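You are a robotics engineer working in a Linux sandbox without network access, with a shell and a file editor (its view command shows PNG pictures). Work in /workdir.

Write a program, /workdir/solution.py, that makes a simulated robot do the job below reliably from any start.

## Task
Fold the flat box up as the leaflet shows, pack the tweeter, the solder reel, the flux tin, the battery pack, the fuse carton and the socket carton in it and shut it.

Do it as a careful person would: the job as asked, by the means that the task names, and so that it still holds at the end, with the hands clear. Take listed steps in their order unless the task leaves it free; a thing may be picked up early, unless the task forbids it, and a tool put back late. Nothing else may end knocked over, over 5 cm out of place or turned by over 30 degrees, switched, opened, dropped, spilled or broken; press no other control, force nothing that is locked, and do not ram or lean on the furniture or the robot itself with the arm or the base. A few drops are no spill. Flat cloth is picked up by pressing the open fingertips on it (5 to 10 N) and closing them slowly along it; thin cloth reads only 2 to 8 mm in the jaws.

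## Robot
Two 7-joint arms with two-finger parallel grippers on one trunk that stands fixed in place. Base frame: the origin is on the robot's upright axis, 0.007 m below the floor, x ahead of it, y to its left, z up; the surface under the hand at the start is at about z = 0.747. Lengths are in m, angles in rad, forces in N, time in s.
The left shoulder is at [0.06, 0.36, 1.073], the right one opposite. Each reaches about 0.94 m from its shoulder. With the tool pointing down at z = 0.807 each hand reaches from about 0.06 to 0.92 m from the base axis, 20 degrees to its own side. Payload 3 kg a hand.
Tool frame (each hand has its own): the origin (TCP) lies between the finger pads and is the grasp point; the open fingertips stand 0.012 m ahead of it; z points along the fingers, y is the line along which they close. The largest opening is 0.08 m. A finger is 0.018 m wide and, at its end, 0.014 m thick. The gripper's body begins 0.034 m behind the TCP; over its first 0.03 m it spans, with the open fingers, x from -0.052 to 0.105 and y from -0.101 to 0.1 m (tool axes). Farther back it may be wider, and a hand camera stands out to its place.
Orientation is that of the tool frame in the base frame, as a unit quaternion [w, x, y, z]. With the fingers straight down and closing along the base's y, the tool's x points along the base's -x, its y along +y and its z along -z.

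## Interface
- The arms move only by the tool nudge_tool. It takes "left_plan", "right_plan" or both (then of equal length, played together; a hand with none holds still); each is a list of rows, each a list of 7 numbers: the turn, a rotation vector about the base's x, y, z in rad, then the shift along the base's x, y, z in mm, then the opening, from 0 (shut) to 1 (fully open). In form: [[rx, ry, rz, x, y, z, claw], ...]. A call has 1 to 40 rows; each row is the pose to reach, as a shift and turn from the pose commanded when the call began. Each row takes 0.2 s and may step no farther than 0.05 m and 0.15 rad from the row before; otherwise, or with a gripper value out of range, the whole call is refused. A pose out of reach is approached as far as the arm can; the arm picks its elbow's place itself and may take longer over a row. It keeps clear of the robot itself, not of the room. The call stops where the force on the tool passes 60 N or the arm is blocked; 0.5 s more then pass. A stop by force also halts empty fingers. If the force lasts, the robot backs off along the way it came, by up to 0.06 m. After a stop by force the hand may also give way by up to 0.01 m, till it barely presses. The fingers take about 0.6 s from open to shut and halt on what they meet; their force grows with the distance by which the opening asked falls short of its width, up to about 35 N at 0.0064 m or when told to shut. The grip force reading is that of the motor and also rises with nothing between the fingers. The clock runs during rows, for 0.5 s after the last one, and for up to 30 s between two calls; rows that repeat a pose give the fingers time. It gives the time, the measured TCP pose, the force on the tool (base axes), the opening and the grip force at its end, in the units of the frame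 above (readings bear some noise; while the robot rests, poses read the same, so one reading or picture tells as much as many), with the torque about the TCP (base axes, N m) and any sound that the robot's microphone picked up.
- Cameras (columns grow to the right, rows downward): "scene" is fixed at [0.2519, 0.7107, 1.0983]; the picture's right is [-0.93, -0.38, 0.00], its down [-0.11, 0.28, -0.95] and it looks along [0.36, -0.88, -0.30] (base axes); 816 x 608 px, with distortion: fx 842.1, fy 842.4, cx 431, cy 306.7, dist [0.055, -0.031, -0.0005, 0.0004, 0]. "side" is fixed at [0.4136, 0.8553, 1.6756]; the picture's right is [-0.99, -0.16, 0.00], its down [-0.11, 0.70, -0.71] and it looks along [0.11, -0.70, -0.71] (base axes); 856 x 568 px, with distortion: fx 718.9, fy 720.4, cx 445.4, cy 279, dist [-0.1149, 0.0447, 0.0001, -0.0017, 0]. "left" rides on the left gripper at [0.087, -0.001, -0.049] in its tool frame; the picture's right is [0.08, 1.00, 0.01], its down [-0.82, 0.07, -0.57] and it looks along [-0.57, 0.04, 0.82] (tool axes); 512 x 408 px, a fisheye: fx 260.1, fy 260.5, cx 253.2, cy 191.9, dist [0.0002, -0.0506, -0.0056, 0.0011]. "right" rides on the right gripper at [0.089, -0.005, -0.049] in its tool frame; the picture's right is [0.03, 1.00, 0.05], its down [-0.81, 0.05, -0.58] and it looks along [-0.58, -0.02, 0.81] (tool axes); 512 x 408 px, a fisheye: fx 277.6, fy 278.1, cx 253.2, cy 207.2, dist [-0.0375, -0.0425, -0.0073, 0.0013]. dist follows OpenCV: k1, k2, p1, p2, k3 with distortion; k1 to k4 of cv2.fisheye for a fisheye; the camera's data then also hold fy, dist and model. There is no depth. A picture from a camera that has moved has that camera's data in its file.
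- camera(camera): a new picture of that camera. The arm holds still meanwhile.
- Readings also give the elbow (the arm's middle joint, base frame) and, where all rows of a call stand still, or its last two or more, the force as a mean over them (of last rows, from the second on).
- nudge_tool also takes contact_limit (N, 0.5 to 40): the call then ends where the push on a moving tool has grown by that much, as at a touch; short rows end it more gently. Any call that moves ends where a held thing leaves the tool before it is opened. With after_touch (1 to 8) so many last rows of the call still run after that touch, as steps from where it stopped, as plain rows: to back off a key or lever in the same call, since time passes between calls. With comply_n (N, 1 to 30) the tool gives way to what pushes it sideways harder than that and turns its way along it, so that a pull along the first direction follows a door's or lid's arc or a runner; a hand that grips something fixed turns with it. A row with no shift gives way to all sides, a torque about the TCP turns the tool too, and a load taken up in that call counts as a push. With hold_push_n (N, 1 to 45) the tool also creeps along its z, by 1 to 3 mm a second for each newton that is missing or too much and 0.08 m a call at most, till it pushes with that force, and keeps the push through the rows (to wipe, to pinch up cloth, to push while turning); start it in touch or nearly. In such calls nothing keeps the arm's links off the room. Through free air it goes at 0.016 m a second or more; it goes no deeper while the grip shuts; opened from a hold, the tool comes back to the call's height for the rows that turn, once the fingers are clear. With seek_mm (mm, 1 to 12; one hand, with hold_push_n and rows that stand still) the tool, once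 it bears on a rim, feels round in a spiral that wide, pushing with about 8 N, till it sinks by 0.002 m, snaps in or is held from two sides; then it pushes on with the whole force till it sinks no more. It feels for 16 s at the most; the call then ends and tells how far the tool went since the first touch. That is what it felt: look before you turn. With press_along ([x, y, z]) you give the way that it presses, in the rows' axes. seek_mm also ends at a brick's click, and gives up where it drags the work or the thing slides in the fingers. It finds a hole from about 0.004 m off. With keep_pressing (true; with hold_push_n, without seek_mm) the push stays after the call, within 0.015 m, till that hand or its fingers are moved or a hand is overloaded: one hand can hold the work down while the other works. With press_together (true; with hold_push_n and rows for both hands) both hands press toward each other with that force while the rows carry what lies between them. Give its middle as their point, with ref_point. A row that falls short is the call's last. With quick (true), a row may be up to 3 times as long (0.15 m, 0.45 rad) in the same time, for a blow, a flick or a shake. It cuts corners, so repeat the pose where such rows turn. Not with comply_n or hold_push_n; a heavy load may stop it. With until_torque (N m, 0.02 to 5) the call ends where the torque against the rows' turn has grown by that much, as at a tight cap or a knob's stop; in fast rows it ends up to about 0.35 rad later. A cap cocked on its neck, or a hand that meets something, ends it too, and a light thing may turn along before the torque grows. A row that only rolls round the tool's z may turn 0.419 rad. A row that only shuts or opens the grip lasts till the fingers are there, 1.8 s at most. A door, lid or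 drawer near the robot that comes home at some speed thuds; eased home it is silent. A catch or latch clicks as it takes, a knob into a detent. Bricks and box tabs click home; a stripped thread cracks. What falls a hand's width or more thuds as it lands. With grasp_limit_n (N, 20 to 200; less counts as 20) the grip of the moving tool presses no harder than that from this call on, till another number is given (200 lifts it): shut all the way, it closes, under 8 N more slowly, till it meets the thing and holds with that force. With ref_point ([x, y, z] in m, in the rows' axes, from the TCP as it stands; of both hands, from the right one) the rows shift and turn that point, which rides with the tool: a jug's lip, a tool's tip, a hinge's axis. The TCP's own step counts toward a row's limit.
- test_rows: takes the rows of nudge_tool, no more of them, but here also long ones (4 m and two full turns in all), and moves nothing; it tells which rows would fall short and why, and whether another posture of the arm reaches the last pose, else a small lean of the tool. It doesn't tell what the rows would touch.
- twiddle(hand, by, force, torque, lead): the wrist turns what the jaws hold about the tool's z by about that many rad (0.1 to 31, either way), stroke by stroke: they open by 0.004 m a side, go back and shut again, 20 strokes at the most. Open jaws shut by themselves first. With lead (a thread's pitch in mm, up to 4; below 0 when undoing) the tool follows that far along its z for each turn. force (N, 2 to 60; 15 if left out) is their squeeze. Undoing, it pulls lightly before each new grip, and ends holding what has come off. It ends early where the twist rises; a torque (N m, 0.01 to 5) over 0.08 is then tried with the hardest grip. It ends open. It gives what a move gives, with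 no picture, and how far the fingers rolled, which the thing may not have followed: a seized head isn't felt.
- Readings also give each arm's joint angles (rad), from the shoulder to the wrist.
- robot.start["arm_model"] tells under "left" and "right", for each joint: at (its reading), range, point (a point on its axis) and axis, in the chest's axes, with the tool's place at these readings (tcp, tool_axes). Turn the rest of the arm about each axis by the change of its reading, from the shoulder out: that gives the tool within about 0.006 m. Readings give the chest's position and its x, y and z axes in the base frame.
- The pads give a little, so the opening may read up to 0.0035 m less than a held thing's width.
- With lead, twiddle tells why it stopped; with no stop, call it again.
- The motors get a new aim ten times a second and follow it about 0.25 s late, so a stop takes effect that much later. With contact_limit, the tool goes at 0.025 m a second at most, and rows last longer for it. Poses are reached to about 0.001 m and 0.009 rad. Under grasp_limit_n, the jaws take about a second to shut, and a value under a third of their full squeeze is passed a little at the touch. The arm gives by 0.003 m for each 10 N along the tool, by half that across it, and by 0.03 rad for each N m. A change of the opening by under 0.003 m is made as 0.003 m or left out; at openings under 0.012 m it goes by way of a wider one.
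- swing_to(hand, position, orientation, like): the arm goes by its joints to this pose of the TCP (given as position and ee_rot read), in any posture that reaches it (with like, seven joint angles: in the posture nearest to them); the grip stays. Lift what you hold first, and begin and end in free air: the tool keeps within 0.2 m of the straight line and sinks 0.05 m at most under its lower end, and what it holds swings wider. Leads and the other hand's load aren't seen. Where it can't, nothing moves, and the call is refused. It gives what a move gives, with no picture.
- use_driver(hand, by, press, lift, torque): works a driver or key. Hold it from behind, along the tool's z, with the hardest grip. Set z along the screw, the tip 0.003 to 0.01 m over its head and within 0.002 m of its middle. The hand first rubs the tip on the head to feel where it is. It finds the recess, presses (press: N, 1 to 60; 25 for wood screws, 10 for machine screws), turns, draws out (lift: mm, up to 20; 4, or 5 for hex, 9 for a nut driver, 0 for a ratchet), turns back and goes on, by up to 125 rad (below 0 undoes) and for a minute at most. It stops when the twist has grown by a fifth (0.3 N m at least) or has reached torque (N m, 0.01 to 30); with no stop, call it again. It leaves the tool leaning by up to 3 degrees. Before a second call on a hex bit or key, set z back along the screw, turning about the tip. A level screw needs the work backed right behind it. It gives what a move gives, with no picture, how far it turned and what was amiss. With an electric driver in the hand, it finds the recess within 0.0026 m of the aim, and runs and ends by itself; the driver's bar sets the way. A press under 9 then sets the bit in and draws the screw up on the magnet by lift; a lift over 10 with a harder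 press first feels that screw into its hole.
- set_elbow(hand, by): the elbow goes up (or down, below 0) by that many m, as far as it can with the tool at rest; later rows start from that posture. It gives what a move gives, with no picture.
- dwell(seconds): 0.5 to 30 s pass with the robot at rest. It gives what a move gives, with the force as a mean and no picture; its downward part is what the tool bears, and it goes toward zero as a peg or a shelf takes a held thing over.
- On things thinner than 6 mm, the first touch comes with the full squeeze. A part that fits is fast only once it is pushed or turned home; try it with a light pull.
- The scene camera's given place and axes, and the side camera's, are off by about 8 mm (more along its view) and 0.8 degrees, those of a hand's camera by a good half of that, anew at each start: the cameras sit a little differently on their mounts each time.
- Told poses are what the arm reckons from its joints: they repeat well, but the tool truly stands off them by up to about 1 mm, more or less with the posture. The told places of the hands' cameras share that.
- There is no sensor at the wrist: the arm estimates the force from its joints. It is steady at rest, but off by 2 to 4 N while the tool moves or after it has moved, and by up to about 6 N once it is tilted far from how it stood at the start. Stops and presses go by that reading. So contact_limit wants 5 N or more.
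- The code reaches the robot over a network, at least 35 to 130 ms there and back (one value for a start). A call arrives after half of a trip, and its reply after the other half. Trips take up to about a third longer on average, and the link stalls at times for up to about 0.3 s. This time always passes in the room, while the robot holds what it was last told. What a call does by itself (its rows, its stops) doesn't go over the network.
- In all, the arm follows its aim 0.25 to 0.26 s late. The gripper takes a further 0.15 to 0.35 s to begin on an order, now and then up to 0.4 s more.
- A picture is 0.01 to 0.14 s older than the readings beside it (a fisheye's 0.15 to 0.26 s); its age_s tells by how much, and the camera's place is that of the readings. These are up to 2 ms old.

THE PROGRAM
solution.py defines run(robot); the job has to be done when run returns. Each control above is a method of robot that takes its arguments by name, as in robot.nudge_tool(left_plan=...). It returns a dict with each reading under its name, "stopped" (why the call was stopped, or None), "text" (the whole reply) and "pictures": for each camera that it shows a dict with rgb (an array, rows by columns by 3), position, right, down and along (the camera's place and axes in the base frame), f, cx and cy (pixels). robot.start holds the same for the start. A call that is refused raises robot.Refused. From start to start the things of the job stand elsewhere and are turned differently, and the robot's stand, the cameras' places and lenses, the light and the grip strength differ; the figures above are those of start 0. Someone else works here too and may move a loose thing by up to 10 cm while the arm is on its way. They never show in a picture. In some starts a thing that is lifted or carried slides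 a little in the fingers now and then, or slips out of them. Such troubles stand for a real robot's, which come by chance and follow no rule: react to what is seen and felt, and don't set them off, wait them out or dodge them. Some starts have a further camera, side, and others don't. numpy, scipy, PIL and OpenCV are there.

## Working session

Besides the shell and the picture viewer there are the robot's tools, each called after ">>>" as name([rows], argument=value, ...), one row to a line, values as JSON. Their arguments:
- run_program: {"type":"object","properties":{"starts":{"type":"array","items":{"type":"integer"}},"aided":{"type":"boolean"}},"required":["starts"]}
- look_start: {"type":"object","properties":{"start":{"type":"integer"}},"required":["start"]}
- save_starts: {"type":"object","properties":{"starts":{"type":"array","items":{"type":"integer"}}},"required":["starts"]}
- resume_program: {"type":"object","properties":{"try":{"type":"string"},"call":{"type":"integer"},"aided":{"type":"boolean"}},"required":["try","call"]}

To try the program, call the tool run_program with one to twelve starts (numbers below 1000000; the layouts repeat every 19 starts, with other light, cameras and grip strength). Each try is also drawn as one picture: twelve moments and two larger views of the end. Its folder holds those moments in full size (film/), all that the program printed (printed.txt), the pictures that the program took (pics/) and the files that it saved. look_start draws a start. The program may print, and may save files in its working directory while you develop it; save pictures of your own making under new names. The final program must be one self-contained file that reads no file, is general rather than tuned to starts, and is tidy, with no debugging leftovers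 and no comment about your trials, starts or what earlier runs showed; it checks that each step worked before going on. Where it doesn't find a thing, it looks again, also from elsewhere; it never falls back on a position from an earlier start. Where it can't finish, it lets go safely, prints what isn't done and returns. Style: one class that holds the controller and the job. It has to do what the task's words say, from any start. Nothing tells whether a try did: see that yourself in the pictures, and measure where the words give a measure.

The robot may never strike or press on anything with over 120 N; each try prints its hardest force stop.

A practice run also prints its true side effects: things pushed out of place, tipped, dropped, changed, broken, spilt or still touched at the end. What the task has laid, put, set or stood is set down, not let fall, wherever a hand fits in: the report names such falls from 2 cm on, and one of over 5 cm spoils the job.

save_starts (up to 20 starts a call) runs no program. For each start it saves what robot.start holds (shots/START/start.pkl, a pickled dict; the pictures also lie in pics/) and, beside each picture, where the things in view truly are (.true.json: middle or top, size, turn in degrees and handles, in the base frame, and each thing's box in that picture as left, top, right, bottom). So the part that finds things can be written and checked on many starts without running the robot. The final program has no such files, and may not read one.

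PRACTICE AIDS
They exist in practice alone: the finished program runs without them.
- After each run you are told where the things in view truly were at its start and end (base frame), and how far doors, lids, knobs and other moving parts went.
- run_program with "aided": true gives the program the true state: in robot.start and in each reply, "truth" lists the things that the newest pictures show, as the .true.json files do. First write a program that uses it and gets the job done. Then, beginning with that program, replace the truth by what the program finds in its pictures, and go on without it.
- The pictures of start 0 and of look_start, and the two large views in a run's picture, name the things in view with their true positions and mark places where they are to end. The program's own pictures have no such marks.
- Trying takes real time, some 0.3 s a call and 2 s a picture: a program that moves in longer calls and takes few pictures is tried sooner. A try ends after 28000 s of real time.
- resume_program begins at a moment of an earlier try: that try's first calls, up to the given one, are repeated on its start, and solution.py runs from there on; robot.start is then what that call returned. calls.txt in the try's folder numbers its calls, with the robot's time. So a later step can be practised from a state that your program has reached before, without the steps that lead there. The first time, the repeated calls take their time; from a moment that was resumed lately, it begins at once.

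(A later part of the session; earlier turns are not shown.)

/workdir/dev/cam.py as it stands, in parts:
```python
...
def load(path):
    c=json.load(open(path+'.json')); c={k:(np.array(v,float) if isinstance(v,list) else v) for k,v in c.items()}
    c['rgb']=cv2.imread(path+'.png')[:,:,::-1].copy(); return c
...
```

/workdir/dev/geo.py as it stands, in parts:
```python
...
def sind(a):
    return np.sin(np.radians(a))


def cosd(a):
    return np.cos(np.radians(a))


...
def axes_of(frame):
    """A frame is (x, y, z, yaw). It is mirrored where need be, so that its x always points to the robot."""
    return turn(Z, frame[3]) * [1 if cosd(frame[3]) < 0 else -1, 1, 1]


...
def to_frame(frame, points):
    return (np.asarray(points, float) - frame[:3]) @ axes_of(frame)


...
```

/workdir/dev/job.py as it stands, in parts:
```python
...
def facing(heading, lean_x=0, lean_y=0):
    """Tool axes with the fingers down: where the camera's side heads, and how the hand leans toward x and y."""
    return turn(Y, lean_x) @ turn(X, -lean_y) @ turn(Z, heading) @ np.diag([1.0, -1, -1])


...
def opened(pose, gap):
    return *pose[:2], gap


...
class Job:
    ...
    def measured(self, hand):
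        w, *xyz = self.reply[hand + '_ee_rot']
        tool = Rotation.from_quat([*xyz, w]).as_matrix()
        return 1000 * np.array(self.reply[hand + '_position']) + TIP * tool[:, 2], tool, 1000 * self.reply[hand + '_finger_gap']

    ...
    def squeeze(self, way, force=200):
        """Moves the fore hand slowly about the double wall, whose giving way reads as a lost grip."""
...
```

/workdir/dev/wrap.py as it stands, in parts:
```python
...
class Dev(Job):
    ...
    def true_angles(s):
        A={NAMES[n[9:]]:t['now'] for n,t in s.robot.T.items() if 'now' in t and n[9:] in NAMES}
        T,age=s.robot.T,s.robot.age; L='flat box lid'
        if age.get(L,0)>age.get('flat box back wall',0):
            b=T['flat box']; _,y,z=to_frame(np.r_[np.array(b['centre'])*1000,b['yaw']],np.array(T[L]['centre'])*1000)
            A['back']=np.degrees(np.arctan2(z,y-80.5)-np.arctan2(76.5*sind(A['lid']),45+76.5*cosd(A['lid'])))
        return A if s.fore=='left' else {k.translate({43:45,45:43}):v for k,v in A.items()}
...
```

```bash
cd /workdir/dev; grep -n "fold_front\|press_tabs" ../runs/099_start3/log.txt | awk -F'[: ]' '{print $2}' | tr '\n' ' ' | cut -c1-900; echo; ./F 099_start3 540 640 | head -80
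```

```text
530 531 551 552 553 554 555 556 557 558 559 560 561 562 563 564 565 566 567 568 569 570 571 572 573 574 575 576 577 578 579 580 581 582 583 584 585 586 587 588 589 590 591 592 593 594 595 596 597 598 599 600 601 602 603 604 605 606 607 608 609 610 611 612 613 614 615 616 617 618 619 620 621 622 623 624 625 626 627 642 643 897 898 899 900 901 902 903 904 905 906 907 908 909 910 911 912 913 914 915 916 917 918 919 920 921 922 923 924 925 926 927 928 929 930 931 932 933 934 935 936 937 938 939 940 941 942 943 944 945 946 947 948 949 950 951 952 953 954 955 956 957 958 959 960 961 962 963 964 965 966 967 968 969 970 971 972 973 974 990 991 1136 1137 1138 1139 1140 1141 1142 1143 1144 1145 1146 1147 1148 1149 1150 1151 1152 1153 1154 1155 1156 1157 1158 1159 1160 1161 1162 1163 1164 1165 1166 1167 1168 1169 1170 1171 1172 1173 1174 1175 1176 1177 1178 1179 1180 1181 1182 1183 1184 1185 1186 1

542 pin:588 r[0 60 5] f[7 3 21] b[1 3 1] y1
543 pin:591 r[0 59 5] f[6 2 25] b[1 3 1] y1
544 hover:229 l[0 -209 95] f[1 1 1] g22 r[-1 59 5] f[7 2 26] b[1 3 1] y1
547 re619 l[0 -195 3] f[2 0 1] g22 r[-1 59 5] f[5 2 25] b[1 3 1] y1 in=28 to=19 fr=10
548 re621 l[5 -196 1] f[1 -1 1] g22 r[-2 59 5] f[4 1 25] b[0 2 1] y1
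549 re621 l[5 -195 2] f[0 0 0] g22 r[-2 59 4] f[4 1 24] b[0 2 1] y1
550 re626 l[0 -134 80] f[1 -1 -1] g22 r[-2 59 4] f[3 1 25] b[0 2 1] y1 in=33 to=25 fr=25
551 725 l[1 -133 86] f[1 1 -1] r[-2 59 4] f[3 1 24] b[0 2 1] y1
552 725 l[0 -117 83] f[0 -1 -1] r[-2 59 4] f[3 1 24] b[0 2 1] y1
553 725 l[1 -107 74] f[0 -1 1] r[-2 59 4] f[3 0 24] b[0 2 1] y1
554 725 l[0 -105 62] f[0 0 1] r[-2 59 4] f[3 1 24] b[0 2 1] y1
555 725 l[0 -101 50] f[2 1 -1] r[-2 59 4] f[2 1 24] b[0 2 1] y1
556 725 l[0 -98 40] f[1 -1 -1] r[-2 59 4] f[2 0 24] b[0 2 1] y1
557 725 l[0 -99 33] f[1 -1 1] r[-2 59 4] f[2 0 24] b[0 2 1] y1
558 726 r[0 200 100] f[1 -2 -1] b[0 2 1] y1
559 728 l[0 -68 31] f[1 -1 0] g32 b[0 45 1] y1
560 728 l[0 -67 20] f[1 -1 2] g35 b[0 48 1] fr=22
561 728 l[0 -69 9] f[3 0 3] g32 b[0 57 1] fr=11
562 728 l[0 -71 5] f[1 0 3] g26 b[0 56 1] in=34 to=28 fr=4
563 p744 l[0 -77 7] f[3 1 3] g3 b[0 52 2] y1 in=31 to=59
564 p746 l[0 -77 7] f[3 0 2] g6 b[0 52 1] in=39 to=45
565 p749 l[0 -78 10] f[1 0 2] g14 b[-6 58 1] in=37 to=29
566 p752 l[-1 -77 9] f[1 1 4] g3 b[-6 56 1] in=58 to=32 fr=0
567 p752 l[-1 -77 10] f[1 -1 2] g10 b[-5 60 1] in=42 to=28 fr=2
568 p752 l[-2 -76 7] f[3 2 13] g3 b[-8 58 1] y1 in=67 to=22 fr=0
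569 p752 l[-2 -76 8] f[2 -1 1] g10 b[-8 61 1] in=44 to=28
570 p752 l[-3 -75 6] f[2 1 17] g3 b[-10 58 1] y1 in=74 to=15
571 p752 l[-3 -75 8] f[1 0 1] g10 b[-10 62 1] y1 in=43 to=28
572 p752 l[-3 -74 5] f[1 3 22] g3 b[-10 60 1] y1 in=80 to=7
573 p752 l[-3 -74 8] f[0 -1 0] g10 b[-9 62 1] y1 in=42 to=28
574 p752 l[-4 -73 5] f[-1 4 26] g3 b[-10 61 1] y1 in=84 to=4
575 p752 l[-4 -73 8] f[-1 -2 1] g10 b[-9 63 1] in=45 to=27
576 p752 l[-5 -72 5] f[0 6 27] g3 b[-10 61 1] y1 in=85 to=4
577 p752 l[-5 -72 8] f[2 -1 1] g10 b[-10 64 1] in=44 to=26
578 p753 l[0 -78 6] f[1 -1 1] g14 b[-7 61 1] y1 in=40 to=19
579 p744 l[0 -78 7] f[0 -2 1] g3 b[-4 55 2] in=55 to=34
580 p746 l[0 -77 6] f[1 0 0] g8 b[-4 55 2] in=47 fr=2
581 p749 l[0 -77 10] f[2 -1 0] g13 b[-6 58 1] in=40 to=26 fr=4
582 p752 l[-1 -77 9] f[1 0 5] g3 b[-7 56 1] in=59 to=30 fr=0
583 p752 l[-1 -77 9] f[1 0 2] g10 b[-7 59 1] in=45 to=27
584 p752 l[-2 -76 8] f[2 0 13] g3 b[-10 57 1] y1 in=66 to=24
585 p752 l[-2 -76 8] f[1 -1 3] g10 b[-10 59 1] y1 in=56 to=29
586 p752 l[-2 -76 6] f[2 1 18] g3 b[-10 58 1] y1 in=74 to=16
587 p752 l[-2 -76 8] f[1 -1 2] g10 b[-10 61 1] y1 in=44 to=27
588 p752 l[-3 -74 5] f[-1 4 20] g3 b[-11 59 1] y1 in=83 to=5
589 p752 l[-3 -74 8] f[1 0 1] g10 b[-11 63 1] y1 in=44 to=27
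590 p752 l[-4 -74 5] f[1 5 25] g3 b[-11 60 1] y1 in=85 to=3
591 p752 l[-4 -74 8] f[0 -1 0] g10 b[-11 62 1] y1 in=45 to=26
592 p752 l[-5 -73 5] f[0 6 31] g3 b[-12 61 1] y1 in=85 to=4
593 p752 l[-5 -73 8] f[1 -1 2] g10 b[-12 63 1] in=56 to=28
594 p753 l[0 -77 7] f[1 -1 2] g14 b[-8 60 1] y2 in=41 to=20 fr=2
595 p744 l[0 -77 7] f[2 0 4] g3 b[-5 55 2] y1 in=56 to=34 fr=0
596 p746 l[0 -77 7] f[1 -1 1] g8 b[-5 55 2] in=47 fr=3
597 p749 l[0 -78 10] f[2 -1 2] g13 b[-6 57 1] in=41 to=26
598 p752 l[-1 -77 9] f[1 0 4] g3 b[-7 56 1] in=60 to=29 fr=0
599 p752 l[-1 -78 8] f[1 -1 5] g10 b[-7 56 1]
600 p752 l[-1 -77 7] f[2 0 14] g3 b[-8 56 1] in=64 to=26
601 p752 l[-2 -77 8] f[1 -2 3] g10 b[-8 56 1] in=59 to=30
602 p752 l[-2 -77 6] f[3 -3 17] g3 b[-9 56 1] y1 in=70 to=20
603 p752 l[-2 -77 8] f[1 0 1] g10 b[-9 59 1] in=47 to=27
604 p752 l[-3 -75 5] f[3 0 20] g3 b[-10 59 1] y1 in=80 to=10
605 p752 l[-3 -75 8] f[2 -1 0] g10 b[-9 61 1] in=46 to=26
606 p752 l[-4 -74 5] f[-1 4 27] g3 b[-11 60 1] y1 in=85 to=5
607 p752 l[-4 -74 8] f[2 -1 1] g10 b[-11 62 1] in=45 to=27
608 p752 l[-4 -73 5] f[0 3 31] g3 b[-10 61 2] in=85 to=3
609 p752 l[-5 -72 8] f[1 -1 1] g10 b[-10 63 1] in=46 to=26
610 p753 l[0 -78 7] f[1 -1 1] g14 b[-8 60 1] y1 in=42 to=19 fr=2
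611 p744 l[0 -78 6] f[1 -2 3] g3 b[-6 55 2] y1 in=57 to=33 fr=0
612 p746 l[0 -78 7] f[1 -1 1] g8 b[-5 55 1] y1 in=48 fr=3
613 p749 l[-1 -78 10] f[2 -1 1] g13 b[-7 58 1] in=41 to=25
614 p752 l[0 -76 9] f[2 0 5] g3 b[-6 57 1] in=60 to=30 fr=0
615 p752 l[-1 -76 10] f[2 -1 0] g10 b[-7 60 1] in=51
616 p752 l[-2 -76 7] f[3 0 12] g3 b[-9 57 1] in=69 to=20
617 p752 l[-1 -76 8] f[1 -1 1] g10 b[-8 60 1] in=46 to=26
618 p752 l[-2 -75 6] f[1 0 16] g3 b[-11 58 1] y1 in=76 to=13
619 p752 l[-2 -75 8] f[1 -2 0] g10 b[-11 61 1] y1 in=47 to=26
620 p752 l[-3 -75 5] f[2 1 21] g3 b[-10 59 1] y1 in=83 to=6
621 p752 l[-3 -74 7] f[2 -2 2] g10 b[-10 61 1] in=47 to=26
622 p752 l[-4 -74 5] f[0 4 24] g3 b[-12 60 1] y1 in=85 to=4
623 p752 l[-4 -74 8] f[1 -2 1] g10 b[-11 62 1] in=46 to=26
```

```bash
cd /workdir/dev; ./S 096_start3; ls ../runs/096_start3/*.pkl | xargs -n1 basename | tr '\n' ' '; ./F 099_start3 885 925 | cut -c1-110
```

```text
== 096_start3
25 #0 1.00 |179 #1 1.00 |267 #2 1.00 s+=36/35|297 #3 1.00 s-=47/46| ! 364 lower (right: touch|383 #4 1.00 be-=-3/0 fe-=-3/0 s-=84/82 s+=81/80|408 #5 0.00 fe+=79/84 s+=79/80|426 #6 0.00 fe-=79/80 s-=81/82| ! 439 raise_edge (right: 60 N | ! 466 fold_front (left: the held thing left the tool; the commanded pose is now the | ! 512 press_tabs (left: the held thing left the tool; the commanded pose is now the | ! 637 press_tabs (left: the held thing left the tool; the commanded pose is now the | ! 668 fold_front (right: 60 N | ! 724 fold_front (left: 65 N | ! 743 fold_front (right: 97 N |744 #7 0.00 in=59/80 to=48/33 fr=52/55 fe-=82/94 s+=82/81|
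168.pkl 179.pkl 200.pkl 212.pkl 234.pkl 246.pkl 25.pkl 267.pkl 297.pkl 372.pkl 383.pkl 395.pkl 408.pkl 411.pkl 426.pkl 431.pkl 443.pkl 519.pkl 587.pkl 655.pkl 676.pkl 695.pkl 707.pkl 729.pkl 744.pkl c101.pkl c104.pkl c164.pkl c28.pkl c300.pkl c369.pkl c41.pkl c44.pkl c679.pkl c692.pkl 886 hover:229 r[1 59 95] f[0 0 0] b[1 3 1]
889 pin:588 r[0 60 5] f[4 2 23] b[0 3 1]
890 hover:229 l[0 -210 95] f[0 -1 3] g22 r[-1 60 5] f[4 2 23] b[0 3 1]
893 re619 l[-1 -195 2] f[2 -1 1] g22 r[-1 60 5] f[2 1 21] b[0 2 1] fr=8
894 re621 l[4 -196 2] f[2 -1 1] g22 r[-1 59 5] f[3 2 23] b[0 2 1]
895 re621 l[4 -195 2] f[2 -1 1] g22 r[-2 59 5] f[3 2 23] b[0 2 1] in=31
896 re626 l[0 -134 80] f[2 -1 0] g22 r[-2 59 5] f[2 1 23] b[-1 2 1] in=34 to=23 fr=24
897 725 l[0 -132 86] f[1 0 0] r[-2 59 5] f[2 1 22] b[-1 2 1]
898 725 l[0 -116 84] f[2 -1 0] r[-2 59 5] f[2 1 22] b[-1 2 1]
899 725 l[0 -106 75] f[2 -2 2] r[-2 59 5] f[2 1 22] b[-1 2 1]
900 725 l[0 -106 63] f[1 0 0] r[-2 59 5] f[1 1 22] b[-1 2 1]
901 725 l[0 -101 50] f[2 -2 1] r[-2 59 5] f[1 1 22] b[-1 2 1]
902 725 l[0 -98 40] f[2 -1 0] r[-2 59 5] f[1 1 22] b[-1 2 1]
903 725 l[0 -100 33] f[2 -2 1] r[-2 59 5] f[1 1 22] b[-1 2 1]
904 726 r[0 200 100] f[-1 -1 1] b[-1 2 1]
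905 728 l[0 -68 31] f[2 -1 -1] g33 b[-1 47 1]
906 728 l[0 -67 20] f[1 -1 1] g36 b[-1 48 1]
907 728 l[0 -69 9] f[2 -1 2] g32 b[-2 57 1] y-1 fr=10
908 728 l[0 -70 5] f[2 1 4] g27 b[-2 56 1] y-1 to=27 fr=4
909 p744 l[-1 -77 7] f[3 -1 3] g3 b[-3 53 2] in=42 to=48 fr=1
910 p746 l[0 -78 7] f[2 -1 2] g3 b[-2 54 2] in=47 to=43
911 p749 l[1 -78 10] f[1 -1 2] g13 b[-4 57 1] y-1 in=39 to=28 fr=4
912 p752 l[0 -77 9] f[1 0 6] g3 b[-4 55 1] y-1 in=59 to=30 fr=0
913 p752 l[-1 -77 10] f[1 -2 1] g10 b[-2 59 1] y-2 in=44 to=27 fr=2
914 p752 l[-2 -76 7] f[5 -1 15] g3 b[-6 57 1] in=68 to=22 fr=0
915 p752 l[-2 -76 9] f[2 -2 3] g10 b[-4 60 1] y-1 in=45 to=27
916 p752 l[-3 -75 6] f[0 1 16] g3 b[-8 59 1] in=74 to=14
917 p752 l[-3 -75 8] f[2 -1 3] g10 b[-8 63 1] in=44 to=27
918 p752 l[-3 -73 5] f[2 5 22] g4 b[-8 62 1] in=79 to=6
919 p752 l[-4 -73 9] f[1 -1 1] g10 b[-7 65 1] y-1 in=44 to=26
920 p752 l[-4 -73 5] f[2 6 26] g3 b[-8 62 1] in=84 to=5
921 p752 l[-5 -73 7] f[1 -1 1] g10 b[-8 64 1] y-1 in=46 to=26
922 p752 l[-5 -72 5] f[2 7 32] g3 b[-8 62 1] in=85 to=4
923 p752 l[-5 -72 8] f[1 1 1] g10 b[-8 65 1] y-1 in=45 to=26
924 p753 l[0 -78 7] f[1 -1 2] g14 b[-5 61 1] y1 in=41 to=17 fr=2
925 p744 l[0 -77 7] f[1 0 2] g3 b[-3 55 2] in=56 to=34 fr=0
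```

```bash
cd /workdir/dev; ./F 096_start3 431 520 | cut -c1-120
```

```text
432 hover:229 r[1 60 95] f[1 -1 -2] b[1 2 1]
435 pin:588 r[0 60 5] f[7 1 22] b[1 2 1]
436 hover:229 l[1 -210 95] f[-1 2 1] g22 r[-1 60 5] f[6 1 22] b[1 2 1]
439 re619 l[0 -198 2] f[2 1 1] g22 b[1 5 1] y1
440 rise:243 l[1 -199 110] f[1 2 -2] g32 r[-1 60 110] f[-1 -1 0] b[1 10 1] y1
444 hover:229 r[0 61 95] f[0 -2 0] b[1 3 1]
447 pin:588 r[0 61 5] f[6 2 24] b[0 2 1]
448 hover:229 l[0 -210 95] f[1 -1 0] g22 r[0 61 5] f[5 1 23] b[0 2 1]
452 re619 l[1 -198 2] f[0 -10 1] g21 r[-1 62 4] f[4 3 23] b[0 3 1]
453 re621 l[5 -197 2] f[3 -5 0] g22 r[-2 63 5] f[3 5 23] b[0 4 1] fr=3
454 re621 l[5 -195 2] f[2 -5 0] g22 r[-2 63 5] f[2 4 23] b[0 5 1] in=3 to=3 fr=6
455 re626 l[0 -134 80] f[-1 -3 -1] g22 r[-2 63 5] f[1 3 22] b[0 5 1] in=8 to=9 fr=63
456 709 l[0 -132 87] f[0 -2 1] r[-3 63 5] f[1 3 22] b[0 5 1] fr=84
457 709 l[0 -116 84] f[1 -4 1] r[-3 63 5] f[1 3 22] b[0 5 1] to=11 fr=92
458 709 l[0 -105 77] f[0 -3 6] r[-3 63 5] f[1 2 22] b[0 5 1] in=13 to=25
459 709 l[-1 -102 66] f[1 0 8] r[-3 63 5] f[1 2 22] b[0 5 1] to=38
460 709 l[-1 -97 54] f[2 0 7] r[-3 63 5] f[1 3 22] b[0 5 1] in=23 to=46
461 709 l[-1 -95 47] f[3 -8 15] r[-3 63 5] f[0 2 22] b[0 5 1] in=29 to=50
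462 709 l[-1 -88 44] f[1 -4 10] r[-3 63 5] f[0 3 22] b[0 5 1] in=36 to=54
463 710 l[-2 -87 43] f[1 -4 10] r[0 201 100] f[0 -2 0] b[0 5 1] to=56 s-=84 s+=84
464 712 l[0 -66 35] f[2 -2 5] g35 b[1 -1 1] in=42 to=74 fr=91 s-=87 s+=87
465 712 l[0 -66 21] f[3 -1 5] g35 b[0 0 1] to=94 s-=90 s+=90
466 712 l[-1 -68 13] f[1 0 0] g31 b[0 0 2] y-1 t1 in=53 to=96 fr=88
467 712 l[0 -69 10] f[1 0 4] g30 b[1 0 1] in=55
468 712 l[0 -71 5] f[1 -1 3] g26 b[1 0 1] in=61
469 p727 l[0 -78 6] f[1 0 0] g9 b[1 0 2] in=109 to=71 fr=90
470 p732 l[-3 -77 17] f[2 0 9] g9 b[-3 2 13] t7 ba=2
471 p733 l[-3 -76 17] f[2 0 0] g10 b[-5 2 1] y-1 to=70 ba=0
472 p736 l[-1 -78 9] f[2 0 7] g11 b[-4 1 1] y-1
473 p736 l[-1 -77 9] f[4 -2 17] g11 b[-4 1 1] y-1
474 p736 l[-1 -77 9] f[8 -5 25] g11 b[-4 1 1] y-1
475 p736 l[-2 -77 8] f[9 -7 30] g11 b[-4 1 1]
476 p736 l[-2 -77 8] f[9 -7 33] g11 b[-4 1 1]
477 p736 l[-2 -77 8] f[10 -8 38] g11 b[-4 1 1]
478 p736 l[-2 -77 8] f[12 -9 44] g11 b[-4 1 1] in=107
479 p737 l[0 -78 12] f[1 -1 -1] g11 b[-3 -1 3] y-1 t1
480 p727 l[0 -78 8] f[2 -1 4] g9 b[-2 0 1] in=109
481 p732 l[-1 -78 15] f[2 0 4] g9 b[-4 1 8] t4
482 p733 l[-1 -78 15] f[2 -1 0] g10 b[-5 0 1] y-1
483 p736 l[0 -78 9] f[1 -1 6] g11 b[-5 1 1]
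484 p736 l[-1 -78 9] f[5 -3 17] g11 b[-5 1 1]
485 p736 l[-1 -77 9] f[7 -5 24] g11 b[-5 1 1]
486 p736 l[-2 -77 8] f[7 -5 29] g11 b[-6 1 1]
487 p736 l[-2 -77 8] f[9 -6 33] g11 b[-6 1 1]
488 p736 l[-2 -77 8] f[10 -8 38] g11 b[-6 1 1] in=107
489 p736 l[-3 -77 8] f[13 -9 44] g11 b[-6 1 1]
490 p737 l[0 -78 13] f[1 -1 -1] g11 b[-4 1 4] t1
491 p727 l[0 -78 9] f[3 -1 7] g9 b[-2 1 1] in=109 to=71
492 p732 l[-1 -78 15] f[2 1 5] g9 b[-4 2 7] t3
493 p733 l[-1 -78 14] f[1 0 -2] g10 b[-5 1 1] y-1
494 p736 l[-1 -78 9] f[0 -2 6] g11 b[-5 0 1] y-1
495 p736 l[-2 -78 9] f[3 -3 16] g11 b[-5 0 1]
496 p736 l[-2 -78 9] f[6 -7 24] g11 b[-5 0 1]
497 p736 l[-2 -78 8] f[9 -8 30] g11 b[-6 1 1]
498 p736 l[-2 -77 8] f[7 -8 32] g11 b[-6 1 1]
499 p736 l[-2 -77 8] f[9 -10 37] g11 b[-6 1 1]
500 p736 l[-3 -77 8] f[11 -11 43] g11 b[-6 1 1] in=107
501 p737 l[0 -78 13] f[0 -1 -1] g11 b[-4 0 4] t1
502 p727 l[0 -78 9] f[0 -1 6] g9 b[-2 0 1] y-1 in=109
503 p732 l[-1 -78 15] f[4 0 5] g9 b[-5 1 7] y-1 t3
504 p733 l[-1 -78 15] f[2 -1 0] g10 b[-5 1 2] y-1 to=70 s-=88 s+=88
505 p736 l[-1 -78 9] f[0 -1 6] g10 b[-6 1 1] y-1
506 p736 l[-1 -78 9] f[3 -3 16] g10 b[-6 1 1] y-1
507 p736 l[-2 -78 9] f[5 -6 24] g10 b[-6 1 1] y-1
508 p736 l[-2 -77 8] f[8 -6 29] g10 b[-6 1 1]
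509 p736 l[-2 -77 8] f[9 -6 34] g10 b[-6 1 1]
510 p736 l[-3 -77 8] f[10 -7 38] g10 b[-6 1 1]
511 p736 l[-3 -77 8] f[12 -8 43] g10 b[-6 1 1]
512 p737 l[0 -78 13] f[0 0 -2] g10 b[-4 1 4] y-1 t1
513 p737 l[0 -78 13] f[0 0 -2] g10 b[-4 1 4] t1
514 719 l[0 -78 13] f[0 0 0] b[-4 0 1] in=63 to=52 fr=55 s-=86 s+=86
515 720 l[0 -78 38] f[2 0 -1] b[-4 0 1] fr=52
516 rise:243 l[0 -78 110] f[1 1 -1] r[0 202 110] f[0 0 -1] b[-4 0 1]
520 hover:229 r[0 59 95] f[0 -2 0] b[1 3 1]
```

```bash
cd /workdir/dev; python - <<'E'
import pickle
D=pickle.load(open('../runs/096_start3/519.pkl','rb'))
for k,v in D['T'].items():
    if 'wall' in k or k=='flat box': print(v)
E
cat > ex_latch.py <<'E'
import sys; sys.path.insert(0,'/workdir/dev')
from wrap import *
class E(Dev):
    def tell(s,tag):
        A=s.true_angles(); f,t,i=A['front'],A['top'],A['inner']
        y=-81.5-45*cosd(f)-7.1*cosd(f+t)-45.9*cosd(f+t+i); z=1.5+45*sind(f)+7.1*sind(f+t)+45.9*sind(f+t+i)
        h=s.fore
        print(s.robot.n,tag,f'{f:.1f} {t:.1f} {i:.1f} tab {y:.1f} {z:.1f}',to_frame(s.box,s.measured(h)[0])[1:],(np.array(s.reply[h+'_contact_force'])@axes_of(s.box)).round(),'g%.1f %.0fN'%(s.measured(h)[2],s.reply[h+'_gripper_force']),'clicks',s.clicks)
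    def at(s,z,gap,n=1,force=20,y=-78):
        s.squeeze([((0,y,z),facing(0,-15),gap)]*n,force); s.tell(f'z{z} g{gap}')
    def bites(s):
        low = np.array([0, -78, 6.5]), facing(0), 0
        for _ in range(12):
            s.squeeze([low] * 6); s.tell('bite')
            gap = s.measured(s.fore)[2]
            s.squeeze([opened(low, gap + 4)] * 3); s.tell('ease')
            if gap < 10: break
E
cat > ../solution.py <<'E'
import sys; sys.path.insert(0,'/workdir/dev')
from ex_latch import *
def run(robot):
    j=E(robot,'096_start3/443',468); j.tell('0')
    j.bites()
    for z in (5,1,-4,-8):
        j.at(10,13,3); j.at(z,13); j.at(z,0,8)
        if j.clicks>1: break
    j.at(-9,0,3)
    j.at(10,13,3)
E
```

```text
{'name': 'flat box', 'centre': [0.453, 0.026, 0.746], 'size': [0.193, 0.163, 0.003], 'yaw': -175.0, 'tilt': 0, 'foot_top_z': [0.745, 0.748]}
{'name': 'flat box inner wall', 'centre': [0.446, 0.112, 0.794], 'handles': [[0.448, 0.098, 0.797]], 'moves': 'turns', 'axis': [1.0, 0.08, 0.0], 'pivot': [0.445, 0.133, 0.789], 'now': 62.1, 'shut_open': [90.0, 0.0]}
{'name': 'flat box wall top', 'centre': [0.445, 0.134, 0.786], 'moves': 'turns', 'axis': [1.0, 0.08, 0.0], 'pivot': [0.445, 0.135, 0.782], 'now': 52.1, 'shut_open': [90.0, 0.0]}
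{'name': 'flat box front wall', 'centre': [0.446, 0.121, 0.764], 'moves': 'turns', 'axis': [1.0, 0.08, 0.0], 'pivot': [0.447, 0.108, 0.746], 'now': 52.5, 'shut_open': [90.0, 0.0]}
{'name': 'flat box back wall', 'centre': [0.462, -0.078, 0.746], 'moves': 'turns', 'axis': [-1.0, -0.08, 0.0], 'pivot': [0.46, -0.055, 0.746], 'now': 0.0, 'shut_open': [90.0, 0.0]}
```

>>> resume_program(try="096_start3", call=468, aided=true)

```text
start 3: the program ran to its end; ended at 994 s after 16 calls; force stops 1, the hardest at 60 N; side effects: spares front is still touched; spares inner is still touched; picture: runs/100_start3/film.png
truly, at the start (base frame, m): flat box middle [0.514, 0.082, 0.746], turned 175.0 degrees; tweeter middle [0.592, 0.393, 0.756], turned -35.0 degrees; flat box inside top [0.514, 0.08, 0.748], turned 175.0 degrees; solder reel middle [0.49, 0.442, 0.755], turned 116.0 degrees; flux tin middle [0.684, -0.208, 0.753], turned 71.0 degrees; battery pack middle [0.442, 0.356, 0.753], turned 163.0 degrees; fuse carton middle [0.537, -0.282, 0.754], turned 49.0 degrees; socket carton middle [0.517, -0.361, 0.755], turned 120.0 degrees; flat box left lid wing middle [0.605, -0.133, 0.746], turned to 0.0 degrees (shut 90.0, open 0.0); flat box lid flap middle [0.488, -0.215, 0.746], turned to 0.0 degrees (shut 90.0, open 0.0); flat box lid middle [0.496, -0.121, 0.746], turned to 0.0 degrees (shut 90.0, open 0.0); flat box inner wall middle [0.528, 0.237, 0.746], turned to 0.0 degrees (shut 90.0, open 0.0); flat box right front ear middle [0.405, 0.199, 0.746], turned to -0.0 degrees (shut 90.0, open 0.0); flat box wall top middle [0.526, 0.211, 0.746], turned to -0.0 degrees (shut 90.0, open 0.0); flat box left back ear middle [0.624, -0.032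, 0.746], turned to 0.0 degrees (shut 90.0, open 0.0); flat box front wall middle [0.524, 0.186, 0.746], turned to -0.0 degrees (shut 90.0, open 0.0)
truly, at the end (base frame, m): flat box middle [0.448, 0.025, 0.747], turned -175.0 degrees; tweeter middle [0.592, 0.393, 0.756], turned -35.0 degrees; flat box inside top [0.448, 0.024, 0.748], turned -175.0 degrees; solder reel middle [0.49, 0.442, 0.755], turned 116.0 degrees; flux tin middle [0.662, -0.283, 0.753], turned 68.0 degrees; battery pack middle [0.442, 0.356, 0.753], turned 163.0 degrees; fuse carton middle [0.609, -0.346, 0.754], turned 2.0 degrees; socket carton middle [0.53, -0.387, 0.755], turned 177.0 degrees; flat box front wall middle [0.44, 0.107, 0.769], turned to 89.4 degrees (shut 90.0, open 0.0); flat box inner wall middle [0.441, 0.098, 0.772], turned to 103.4 degrees (shut 90.0, open 0.0); flat box wall top middle [0.441, 0.104, 0.793], turned to 70.6 degrees (shut 90.0, open 0.0); flat box left front ear middle [0.509, 0.109, 0.77], turned to 89.7 degrees (shut 90.0, open 0.0); flat box right front ear middle [0.372, 0.097, 0.77], turned to 89.8 degrees (shut 90.0, open 0.0); flat box lid middle [0.466, -0.177, 0.746], turned to -0.0 degrees (shut 90.0, open 0.0); flat box left side middle [0.545, 0.034, 0.769], turned to 88.1 degrees (shut 90.0, open 0.0); flat box right side middle [0.351, 0.017, 0.769], turned to 88.1 degrees (shut 90.0, open 0.0)
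truly, parts that move: flat box left lid wing turns from 90 (shut) to 0 (open) degrees: 0 at the start, 0 to 0.2 on the way, 0.2 at the end; flat box lid flap turns from 90 (shut) to 0 (open) degrees: 0 at the start, 0 to 0.1 on the way, -0 at the end; flat box lid turns from 90 (shut) to 0 (open) degrees: 0 at the start, 0 to 0.1 on the way, -0 at the end; flat box inner wall turns from 90 (shut) to 0 (open) degrees: 0 at the start, 0 to 108.5 on the way, 103.4 at the end; flat box right front ear turns from 90 (shut) to 0 (open) degrees: -0 at the start, -11.7 to 138.4 on the way, 89.8 at the end; flat box wall top turns from 90 (shut) to 0 (open) degrees: -0 at the start, -0 to 97 on the way, 70.6 at the end; flat box left back ear turns from 90 (shut) to 0 (open) degrees: 0 at the start, -16.8 to 0.2 on the way, -3.2 at the end; flat box front wall turns from 90 (shut) to 0 (open) degrees: -0 at the start, -0 to 93.3 on the way, 89.4 at the end
468 0 88.6 97.0 61.0 tab -57.3 3.7 [-72.    5.2] [ 1. -1.  3.] g26.0 3N clicks 0
469 bite 89.9 71.8 108.5 tab -75.0 2.8 [-77.9   6. ] [ 1. -0. -0.] g9.1 51N clicks 0
470 ease 89.7 70.0 108.2 tab -73.4 3.1 [-77.9   6. ] [ 1. -0.  0.] g13.1 0N clicks 0
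471 z10 g13 89.7 70.0 108.2 tab -73.4 3.1 [-78.    9.5] [-1. -0. -0.] g13.1 0N clicks 0
472 z5 g13 89.7 70.0 108.1 tab -73.3 3.1 [-77.5   9. ] [ 3. -2. 10.] g13.1 0N clicks 0
473 z5 g0 90.0 72.0 108.2 tab -74.9 2.8 [-77.7   9. ] [ 0. -2.  9.] g9.3 18N clicks 0
474 z10 g13 89.7 69.9 108.2 tab -73.3 3.1 [-78.    9.9] [ 0. -0. -1.] g13.3 0N clicks 0
475 z1 g13 89.7 70.2 108.0 tab -73.4 3.1 [-77.    8.8] [ 6. -3. 20.] g13.3 0N clicks 0
476 z1 g0 89.8 69.8 108.4 tab -73.4 3.1 [-77.1   8.8] [ 5. -4. 22.] g10.4 18N clicks 0
477 z10 g13 89.4 70.3 104.3 tab -70.5 3.3 [-78.5   9.7] [-0. -1.  1.] g13.1 2N clicks 0
478 z-4 g13 89.4 70.7 103.9 tab -70.5 3.3 [-76.9   8.4] [ 9. -6. 34.] g13.5 4N clicks 0
479 z-4 g0 89.4 70.6 104.0 tab -70.5 3.3 [-76.9   8.4] [ 7. -6. 34.] g12.9 19N clicks 0
480 z10 g13 89.4 70.5 103.7 tab -70.2 3.3 [-78.3   9.9] [ 1. -1.  1.] g13.5 6N clicks 0
481 z-8 g13 89.4 70.9 103.4 tab -70.2 3.3 [-77.    8.2] [10. -8. 45.] g13.7 8N clicks 0
482 z-8 g0 89.4 70.9 103.3 tab -70.2 3.3 [-77.1   8.2] [ 9. -8. 43.] g13.3 19N clicks 0
483 z-9 g0 89.4 70.9 103.4 tab -70.2 3.3 [-77.1   8.2] [10. -8. 46.] g13.1 18N clicks 0
484 z10 g13 89.4 70.6 103.4 tab -70.0 3.3 [-78.  10.] [1. 0. 1.] g13.5 6N clicks 0
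```

```bash
cd /workdir/dev; cat > ../solution.py <<'E'
import sys; sys.path.insert(0,'/workdir/dev')
from ex_latch import *
def run(robot):
    j=E(robot,'096_start3/443',468); j.tell('0')
    j.bites()
    j.at(10,13,3); j.at(8,0,8)
    for z in (6,4,2,0,-2,-4,-6,-8,-10):
        j.at(z,0,2)
    j.at(10,13,3)
E
```

```text
(no output)
```

>>> resume_program(try="096_start3", call=468, aided=true)

```text
start 3: the program ran to its end; ended at 981 s after 14 calls; force stops 0; side effects: none; picture: runs/101_start3/film.png
truly, at the start (base frame, m): flat box middle [0.514, 0.082, 0.746], turned 175.0 degrees; tweeter middle [0.592, 0.393, 0.756], turned -35.0 degrees; flat box inside top [0.514, 0.08, 0.748], turned 175.0 degrees; solder reel middle [0.49, 0.442, 0.755], turned 116.0 degrees; flux tin middle [0.684, -0.208, 0.753], turned 71.0 degrees; battery pack middle [0.442, 0.356, 0.753], turned 163.0 degrees; fuse carton middle [0.537, -0.282, 0.754], turned 49.0 degrees; socket carton middle [0.517, -0.361, 0.755], turned 120.0 degrees; flat box left lid wing middle [0.605, -0.133, 0.746], turned to 0.0 degrees (shut 90.0, open 0.0); flat box lid flap middle [0.488, -0.215, 0.746], turned to 0.0 degrees (shut 90.0, open 0.0); flat box lid middle [0.496, -0.121, 0.746], turned to 0.0 degrees (shut 90.0, open 0.0); flat box inner wall middle [0.528, 0.237, 0.746], turned to 0.0 degrees (shut 90.0, open 0.0); flat box right front ear middle [0.405, 0.199, 0.746], turned to -0.0 degrees (shut 90.0, open 0.0); flat box wall top middle [0.526, 0.211, 0.746], turned to -0.0 degrees (shut 90.0, open 0.0); flat box left back ear middle [0.624, -0.032, 0.746], turned to 0.0 degrees (shut 90.0, open 0.0); flat box front wall middle [0.524, 0.186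, 0.746], turned to -0.0 degrees (shut 90.0, open 0.0)
truly, at the end (base frame, m): flat box middle [0.449, 0.024, 0.746], turned -175.0 degrees; tweeter middle [0.592, 0.393, 0.756], turned -35.0 degrees; flat box inside top [0.449, 0.022, 0.748], turned -175.0 degrees; solder reel middle [0.49, 0.442, 0.755], turned 116.0 degrees; flux tin middle [0.662, -0.283, 0.753], turned 68.0 degrees; battery pack middle [0.442, 0.356, 0.753], turned 163.0 degrees; fuse carton middle [0.609, -0.346, 0.754], turned 2.0 degrees; socket carton middle [0.53, -0.387, 0.755], turned 177.0 degrees; flat box front wall middle [0.442, 0.105, 0.769], turned to 89.3 degrees (shut 90.0, open 0.0); flat box inner wall middle [0.443, 0.098, 0.769], turned to 89.8 degrees (shut 90.0, open 0.0); flat box wall top middle [0.442, 0.102, 0.791], turned to 89.3 degrees (shut 90.0, open 0.0); flat box left front ear middle [0.51, 0.107, 0.769], turned to 89.6 degrees (shut 90.0, open 0.0); flat box right front ear middle [0.374, 0.096, 0.769], turned to 89.6 degrees (shut 90.0, open 0.0); flat box lid middle [0.466, -0.179, 0.746], turned to 0.1 degrees (shut 90.0, open 0.0); flat box left side middle [0.545, 0.032, 0.769], turned to 89.3 degrees (shut 90.0, open 0.0); flat box right side middle [0.352, 0.016, 0.769], turned to 89.3 degrees (shut 90.0, open 0.0)
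truly, parts that move: flat box left lid wing turns from 90 (shut) to 0 (open) degrees: 0 at the start, 0 to 0 on the way, 0 at the end; flat box lid flap turns from 90 (shut) to 0 (open) degrees: 0 at the start, 0 to 0 on the way, 0 at the end; flat box lid turns from 90 (shut) to 0 (open) degrees: 0 at the start, 0 to 0.1 on the way, 0.1 at the end; flat box inner wall turns from 90 (shut) to 0 (open) degrees: 0 at the start, 0 to 109.2 on the way, 89.8 at the end; flat box right front ear turns from 90 (shut) to 0 (open) degrees: -0 at the start, -0 to 89.6 on the way, 89.6 at the end; flat box wall top turns from 90 (shut) to 0 (open) degrees: -0 at the start, -0 to 97 on the way, 89.3 at the end; flat box left back ear turns from 90 (shut) to 0 (open) degrees: 0 at the start, 0 to 0 on the way, 0 at the end; flat box front wall turns from 90 (shut) to 0 (open) degrees: -0 at the start, -0 to 90 on the way, 89.3 at the end
468 0 88.6 97.0 61.0 tab -57.3 3.7 [-72.    5.2] [ 1. -1.  3.] g26.0 3N clicks 0
469 bite 89.9 71.8 108.5 tab -75.0 2.8 [-77.9   6. ] [ 1. -0. -0.] g9.1 51N clicks 0
470 ease 89.7 70.0 108.2 tab -73.4 3.1 [-77.9   6. ] [ 1. -0.  0.] g13.1 0N clicks 0
471 z10 g13 89.7 70.0 108.2 tab -73.4 3.1 [-78.    9.5] [-1. -0. -0.] g13.1 0N clicks 0
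472 z8 g0 89.9 70.9 109.2 tab -74.9 2.9 [-77.8   9.1] [ 0. -1.  3.] g9.3 20N clicks 0
473 z6 g0 90.0 70.9 109.2 tab -74.9 2.9 [-77.8   9.1] [ 3. -2.  9.] g9.3 20N clicks 0
474 z4 g0 90.0 71.2 109.0 tab -74.9 2.9 [-77.7   9.1] [ 4. -3. 14.] g9.3 20N clicks 0
475 z2 g0 90.0 74.2 106.0 tab -74.8 2.5 [-77.9   8.8] [ 6. -5. 19.] g9.3 20N clicks 0
476 z0 g0 90.0 80.1 100.4 tab -74.9 1.8 [-77.9   8. ] [ 7. -5. 24.] g9.3 21N clicks 2
477 z-2 g0 90.0 80.1 100.4 tab -74.9 1.8 [-77.8   8. ] [ 7. -4. 27.] g9.3 22N clicks 2
478 z-4 g0 90.0 80.5 100.0 tab -74.9 1.8 [-77.8   7.8] [ 9. -6. 32.] g9.3 21N clicks 2
479 z-6 g0 90.0 82.6 98.0 tab -74.9 1.5 [-77.7   7.5] [10. -7. 37.] g9.3 21N clicks 2
480 z-8 g0 90.0 88.3 92.4 tab -75.0 0.8 [-77.5   6.7] [ 10. -10.  42.] g9.3 22N clicks 2
481 z-10 g0 90.0 90.6 90.0 tab -74.9 0.5 [-77.4   6.3] [ 11. -11.  46.] g9.3 22N clicks 2
482 z10 g13 89.3 89.3 89.8 tab -73.7 0.8 [-78.3  10.3] [1. 0. 0.] g13.5 0N clicks 2
```

```bash
cd /workdir/dev; cat > ../solution.py <<'E'
import sys; sys.path.insert(0,'/workdir/dev')
from ex_latch import *
def run(robot):
    j=E(robot,'096_start3/443',468); j.tell('0')
    j.bites()
    j.at(10,13,3)
    for g in (9.3,9.6,10,10.4):
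        j.at(9,0,6); j.at(9,g,6)
    j.at(9,0,6); j.at(9,13.3,3); j.at(9,9.3,6)
    for z in (6,4,2,-2,-6):
        j.at(z,9.3,1)
    j.at(10,13,3)
E
```

```text
(no output)
```

>>> resume_program(try="096_start3", call=468, aided=true)

```text
start 3: the program ran to its end; ended at 996 s after 21 calls; force stops 0; side effects: none; picture: runs/102_start3/film.png
truly, at the start (base frame, m): flat box middle [0.514, 0.082, 0.746], turned 175.0 degrees; tweeter middle [0.592, 0.393, 0.756], turned -35.0 degrees; flat box inside top [0.514, 0.08, 0.748], turned 175.0 degrees; solder reel middle [0.49, 0.442, 0.755], turned 116.0 degrees; flux tin middle [0.684, -0.208, 0.753], turned 71.0 degrees; battery pack middle [0.442, 0.356, 0.753], turned 163.0 degrees; fuse carton middle [0.537, -0.282, 0.754], turned 49.0 degrees; socket carton middle [0.517, -0.361, 0.755], turned 120.0 degrees; flat box left lid wing middle [0.605, -0.133, 0.746], turned to 0.0 degrees (shut 90.0, open 0.0); flat box lid flap middle [0.488, -0.215, 0.746], turned to 0.0 degrees (shut 90.0, open 0.0); flat box lid middle [0.496, -0.121, 0.746], turned to 0.0 degrees (shut 90.0, open 0.0); flat box inner wall middle [0.528, 0.237, 0.746], turned to 0.0 degrees (shut 90.0, open 0.0); flat box right front ear middle [0.405, 0.199, 0.746], turned to -0.0 degrees (shut 90.0, open 0.0); flat box wall top middle [0.526, 0.211, 0.746], turned to -0.0 degrees (shut 90.0, open 0.0); flat box left back ear middle [0.624, -0.032, 0.746], turned to 0.0 degrees (shut 90.0, open 0.0); flat box front wall middle [0.524, 0.186, 0.746], turned to -0.0 degrees (shut 90.0, open 0.0)
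truly, at the end (base frame, m): flat box middle [0.449, 0.023, 0.746], turned -175.0 degrees; tweeter middle [0.592, 0.393, 0.756], turned -35.0 degrees; flat box inside top [0.449, 0.021, 0.748], turned -175.0 degrees; solder reel middle [0.49, 0.442, 0.755], turned 116.0 degrees; flux tin middle [0.662, -0.283, 0.753], turned 68.0 degrees; battery pack middle [0.442, 0.356, 0.753], turned 163.0 degrees; fuse carton middle [0.609, -0.346, 0.754], turned 2.0 degrees; socket carton middle [0.53, -0.387, 0.755], turned 177.0 degrees; flat box front wall middle [0.442, 0.105, 0.769], turned to 89.3 degrees (shut 90.0, open 0.0); flat box inner wall middle [0.443, 0.098, 0.769], turned to 88.7 degrees (shut 90.0, open 0.0); flat box wall top middle [0.442, 0.101, 0.791], turned to 90.4 degrees (shut 90.0, open 0.0); flat box left front ear middle [0.51, 0.107, 0.769], turned to 89.6 degrees (shut 90.0, open 0.0); flat box right front ear middle [0.374, 0.096, 0.769], turned to 89.6 degrees (shut 90.0, open 0.0); flat box lid middle [0.466, -0.179, 0.746], turned to 0.1 degrees (shut 90.0, open 0.0); flat box left side middle [0.545, 0.031, 0.769], turned to 89.2 degrees (shut 90.0, open 0.0); flat box right side middle [0.352, 0.015, 0.769], turned to 89.2 degrees (shut 90.0, open 0.0)
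truly, parts that move: flat box left lid wing turns from 90 (shut) to 0 (open) degrees: 0 at the start, 0 to 0 on the way, 0 at the end; flat box lid flap turns from 90 (shut) to 0 (open) degrees: 0 at the start, 0 to 0 on the way, -0 at the end; flat box lid turns from 90 (shut) to 0 (open) degrees: 0 at the start, 0 to 0.1 on the way, 0.1 at the end; flat box inner wall turns from 90 (shut) to 0 (open) degrees: 0 at the start, 0 to 109.2 on the way, 88.7 at the end; flat box right front ear turns from 90 (shut) to 0 (open) degrees: -0 at the start, -0 to 89.6 on the way, 89.6 at the end; flat box wall top turns from 90 (shut) to 0 (open) degrees: -0 at the start, -0 to 97 on the way, 90.4 at the end; flat box left back ear turns from 90 (shut) to 0 (open) degrees: 0 at the start, 0 to 0 on the way, 0 at the end; flat box front wall turns from 90 (shut) to 0 (open) degrees: -0 at the start, -0 to 90.1 on the way, 89.3 at the end
468 0 88.6 97.0 61.0 tab -57.3 3.7 [-72.    5.2] [ 1. -1.  3.] g26.0 3N clicks 0
469 bite 89.9 71.8 108.5 tab -75.0 2.8 [-77.9   6. ] [ 1. -0. -0.] g9.1 51N clicks 0
470 ease 89.7 70.0 108.2 tab -73.4 3.1 [-77.9   6. ] [ 1. -0.  0.] g13.1 0N clicks 0
471 z10 g13 89.7 70.0 108.2 tab -73.4 3.1 [-78.    9.5] [-1. -0. -0.] g13.1 0N clicks 0
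472 z9 g0 90.0 71.3 108.9 tab -74.9 2.9 [-77.9   9.2] [ 0. -1.  2.] g9.3 21N clicks 0
473 z9 g9.3 89.8 69.6 108.6 tab -73.4 3.1 [-77.9   9.2] [ 0. -1.  2.] g10.4 9N clicks 0
474 z9 g0 89.9 71.4 108.8 tab -74.9 2.9 [-77.6   9.3] [ 1.  1. -1.] g9.3 22N clicks 0
475 z9 g9.6 89.9 71.0 109.1 tab -74.9 2.9 [-78.2   9.3] [0. 0. 4.] g9.3 22N clicks 0
476 z9 g0 89.9 71.1 109.0 tab -74.9 2.9 [-78.4   9.2] [1. 0. 3.] g9.3 22N clicks 0
477 z9 g10 89.6 70.0 106.6 tab -72.1 3.2 [-78.3   9.2] [ 2. -1.  3.] g11.6 6N clicks 0
478 z9 g0 90.1 71.0 109.2 tab -74.9 2.9 [-78.3   9.2] [ 2. -1.  3.] g9.1 33N clicks 0
479 z9 g10.4 89.8 69.7 108.5 tab -73.4 3.1 [-78.1   9.2] [ 1. -1.  4.] g10.6 2N clicks 0
480 z9 g0 90.0 70.9 109.2 tab -74.9 2.9 [-78.1   9.3] [ 2. -1.  4.] g9.3 21N clicks 0
481 z9 g13.3 89.3 71.3 101.9 tab -69.4 3.3 [-78.2   9.3] [ 2. -1.  4.] g14.3 6N clicks 0
483 z9 g9.3 89.9 72.3 107.8 tab -74.8 2.8 [-77.8   9.2] [ 1. -1.  1.] g9.3 6N clicks 0
484 z6 g9.3 89.7 76.8 103.6 tab -74.9 2.3 [-77.7   8.6] [ 3. -2.  7.] g9.3 6N clicks 0
485 z4 g9.3 89.6 80.3 100.2 tab -74.9 1.8 [-77.8   8. ] [ 3. -0. 10.] g9.5 7N clicks 2
486 z2 g9.3 89.6 80.3 100.2 tab -74.9 1.8 [-77.6   8. ] [ 5. -2. 16.] g9.5 7N clicks 2
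487 z-2 g9.3 89.6 81.9 98.5 tab -74.8 1.6 [-77.5   7.6] [ 7. -7. 26.] g9.7 7N clicks 2
488 z-6 g9.3 89.5 90.2 90.2 tab -74.7 0.6 [-77.1   6.2] [ 8. -7. 32.] g9.7 8N clicks 2
489 z10 g13 89.3 90.4 88.7 tab -73.7 0.7 [-77.8   9.9] [ 0. -0. -1.] g13.7 0N clicks 2
```

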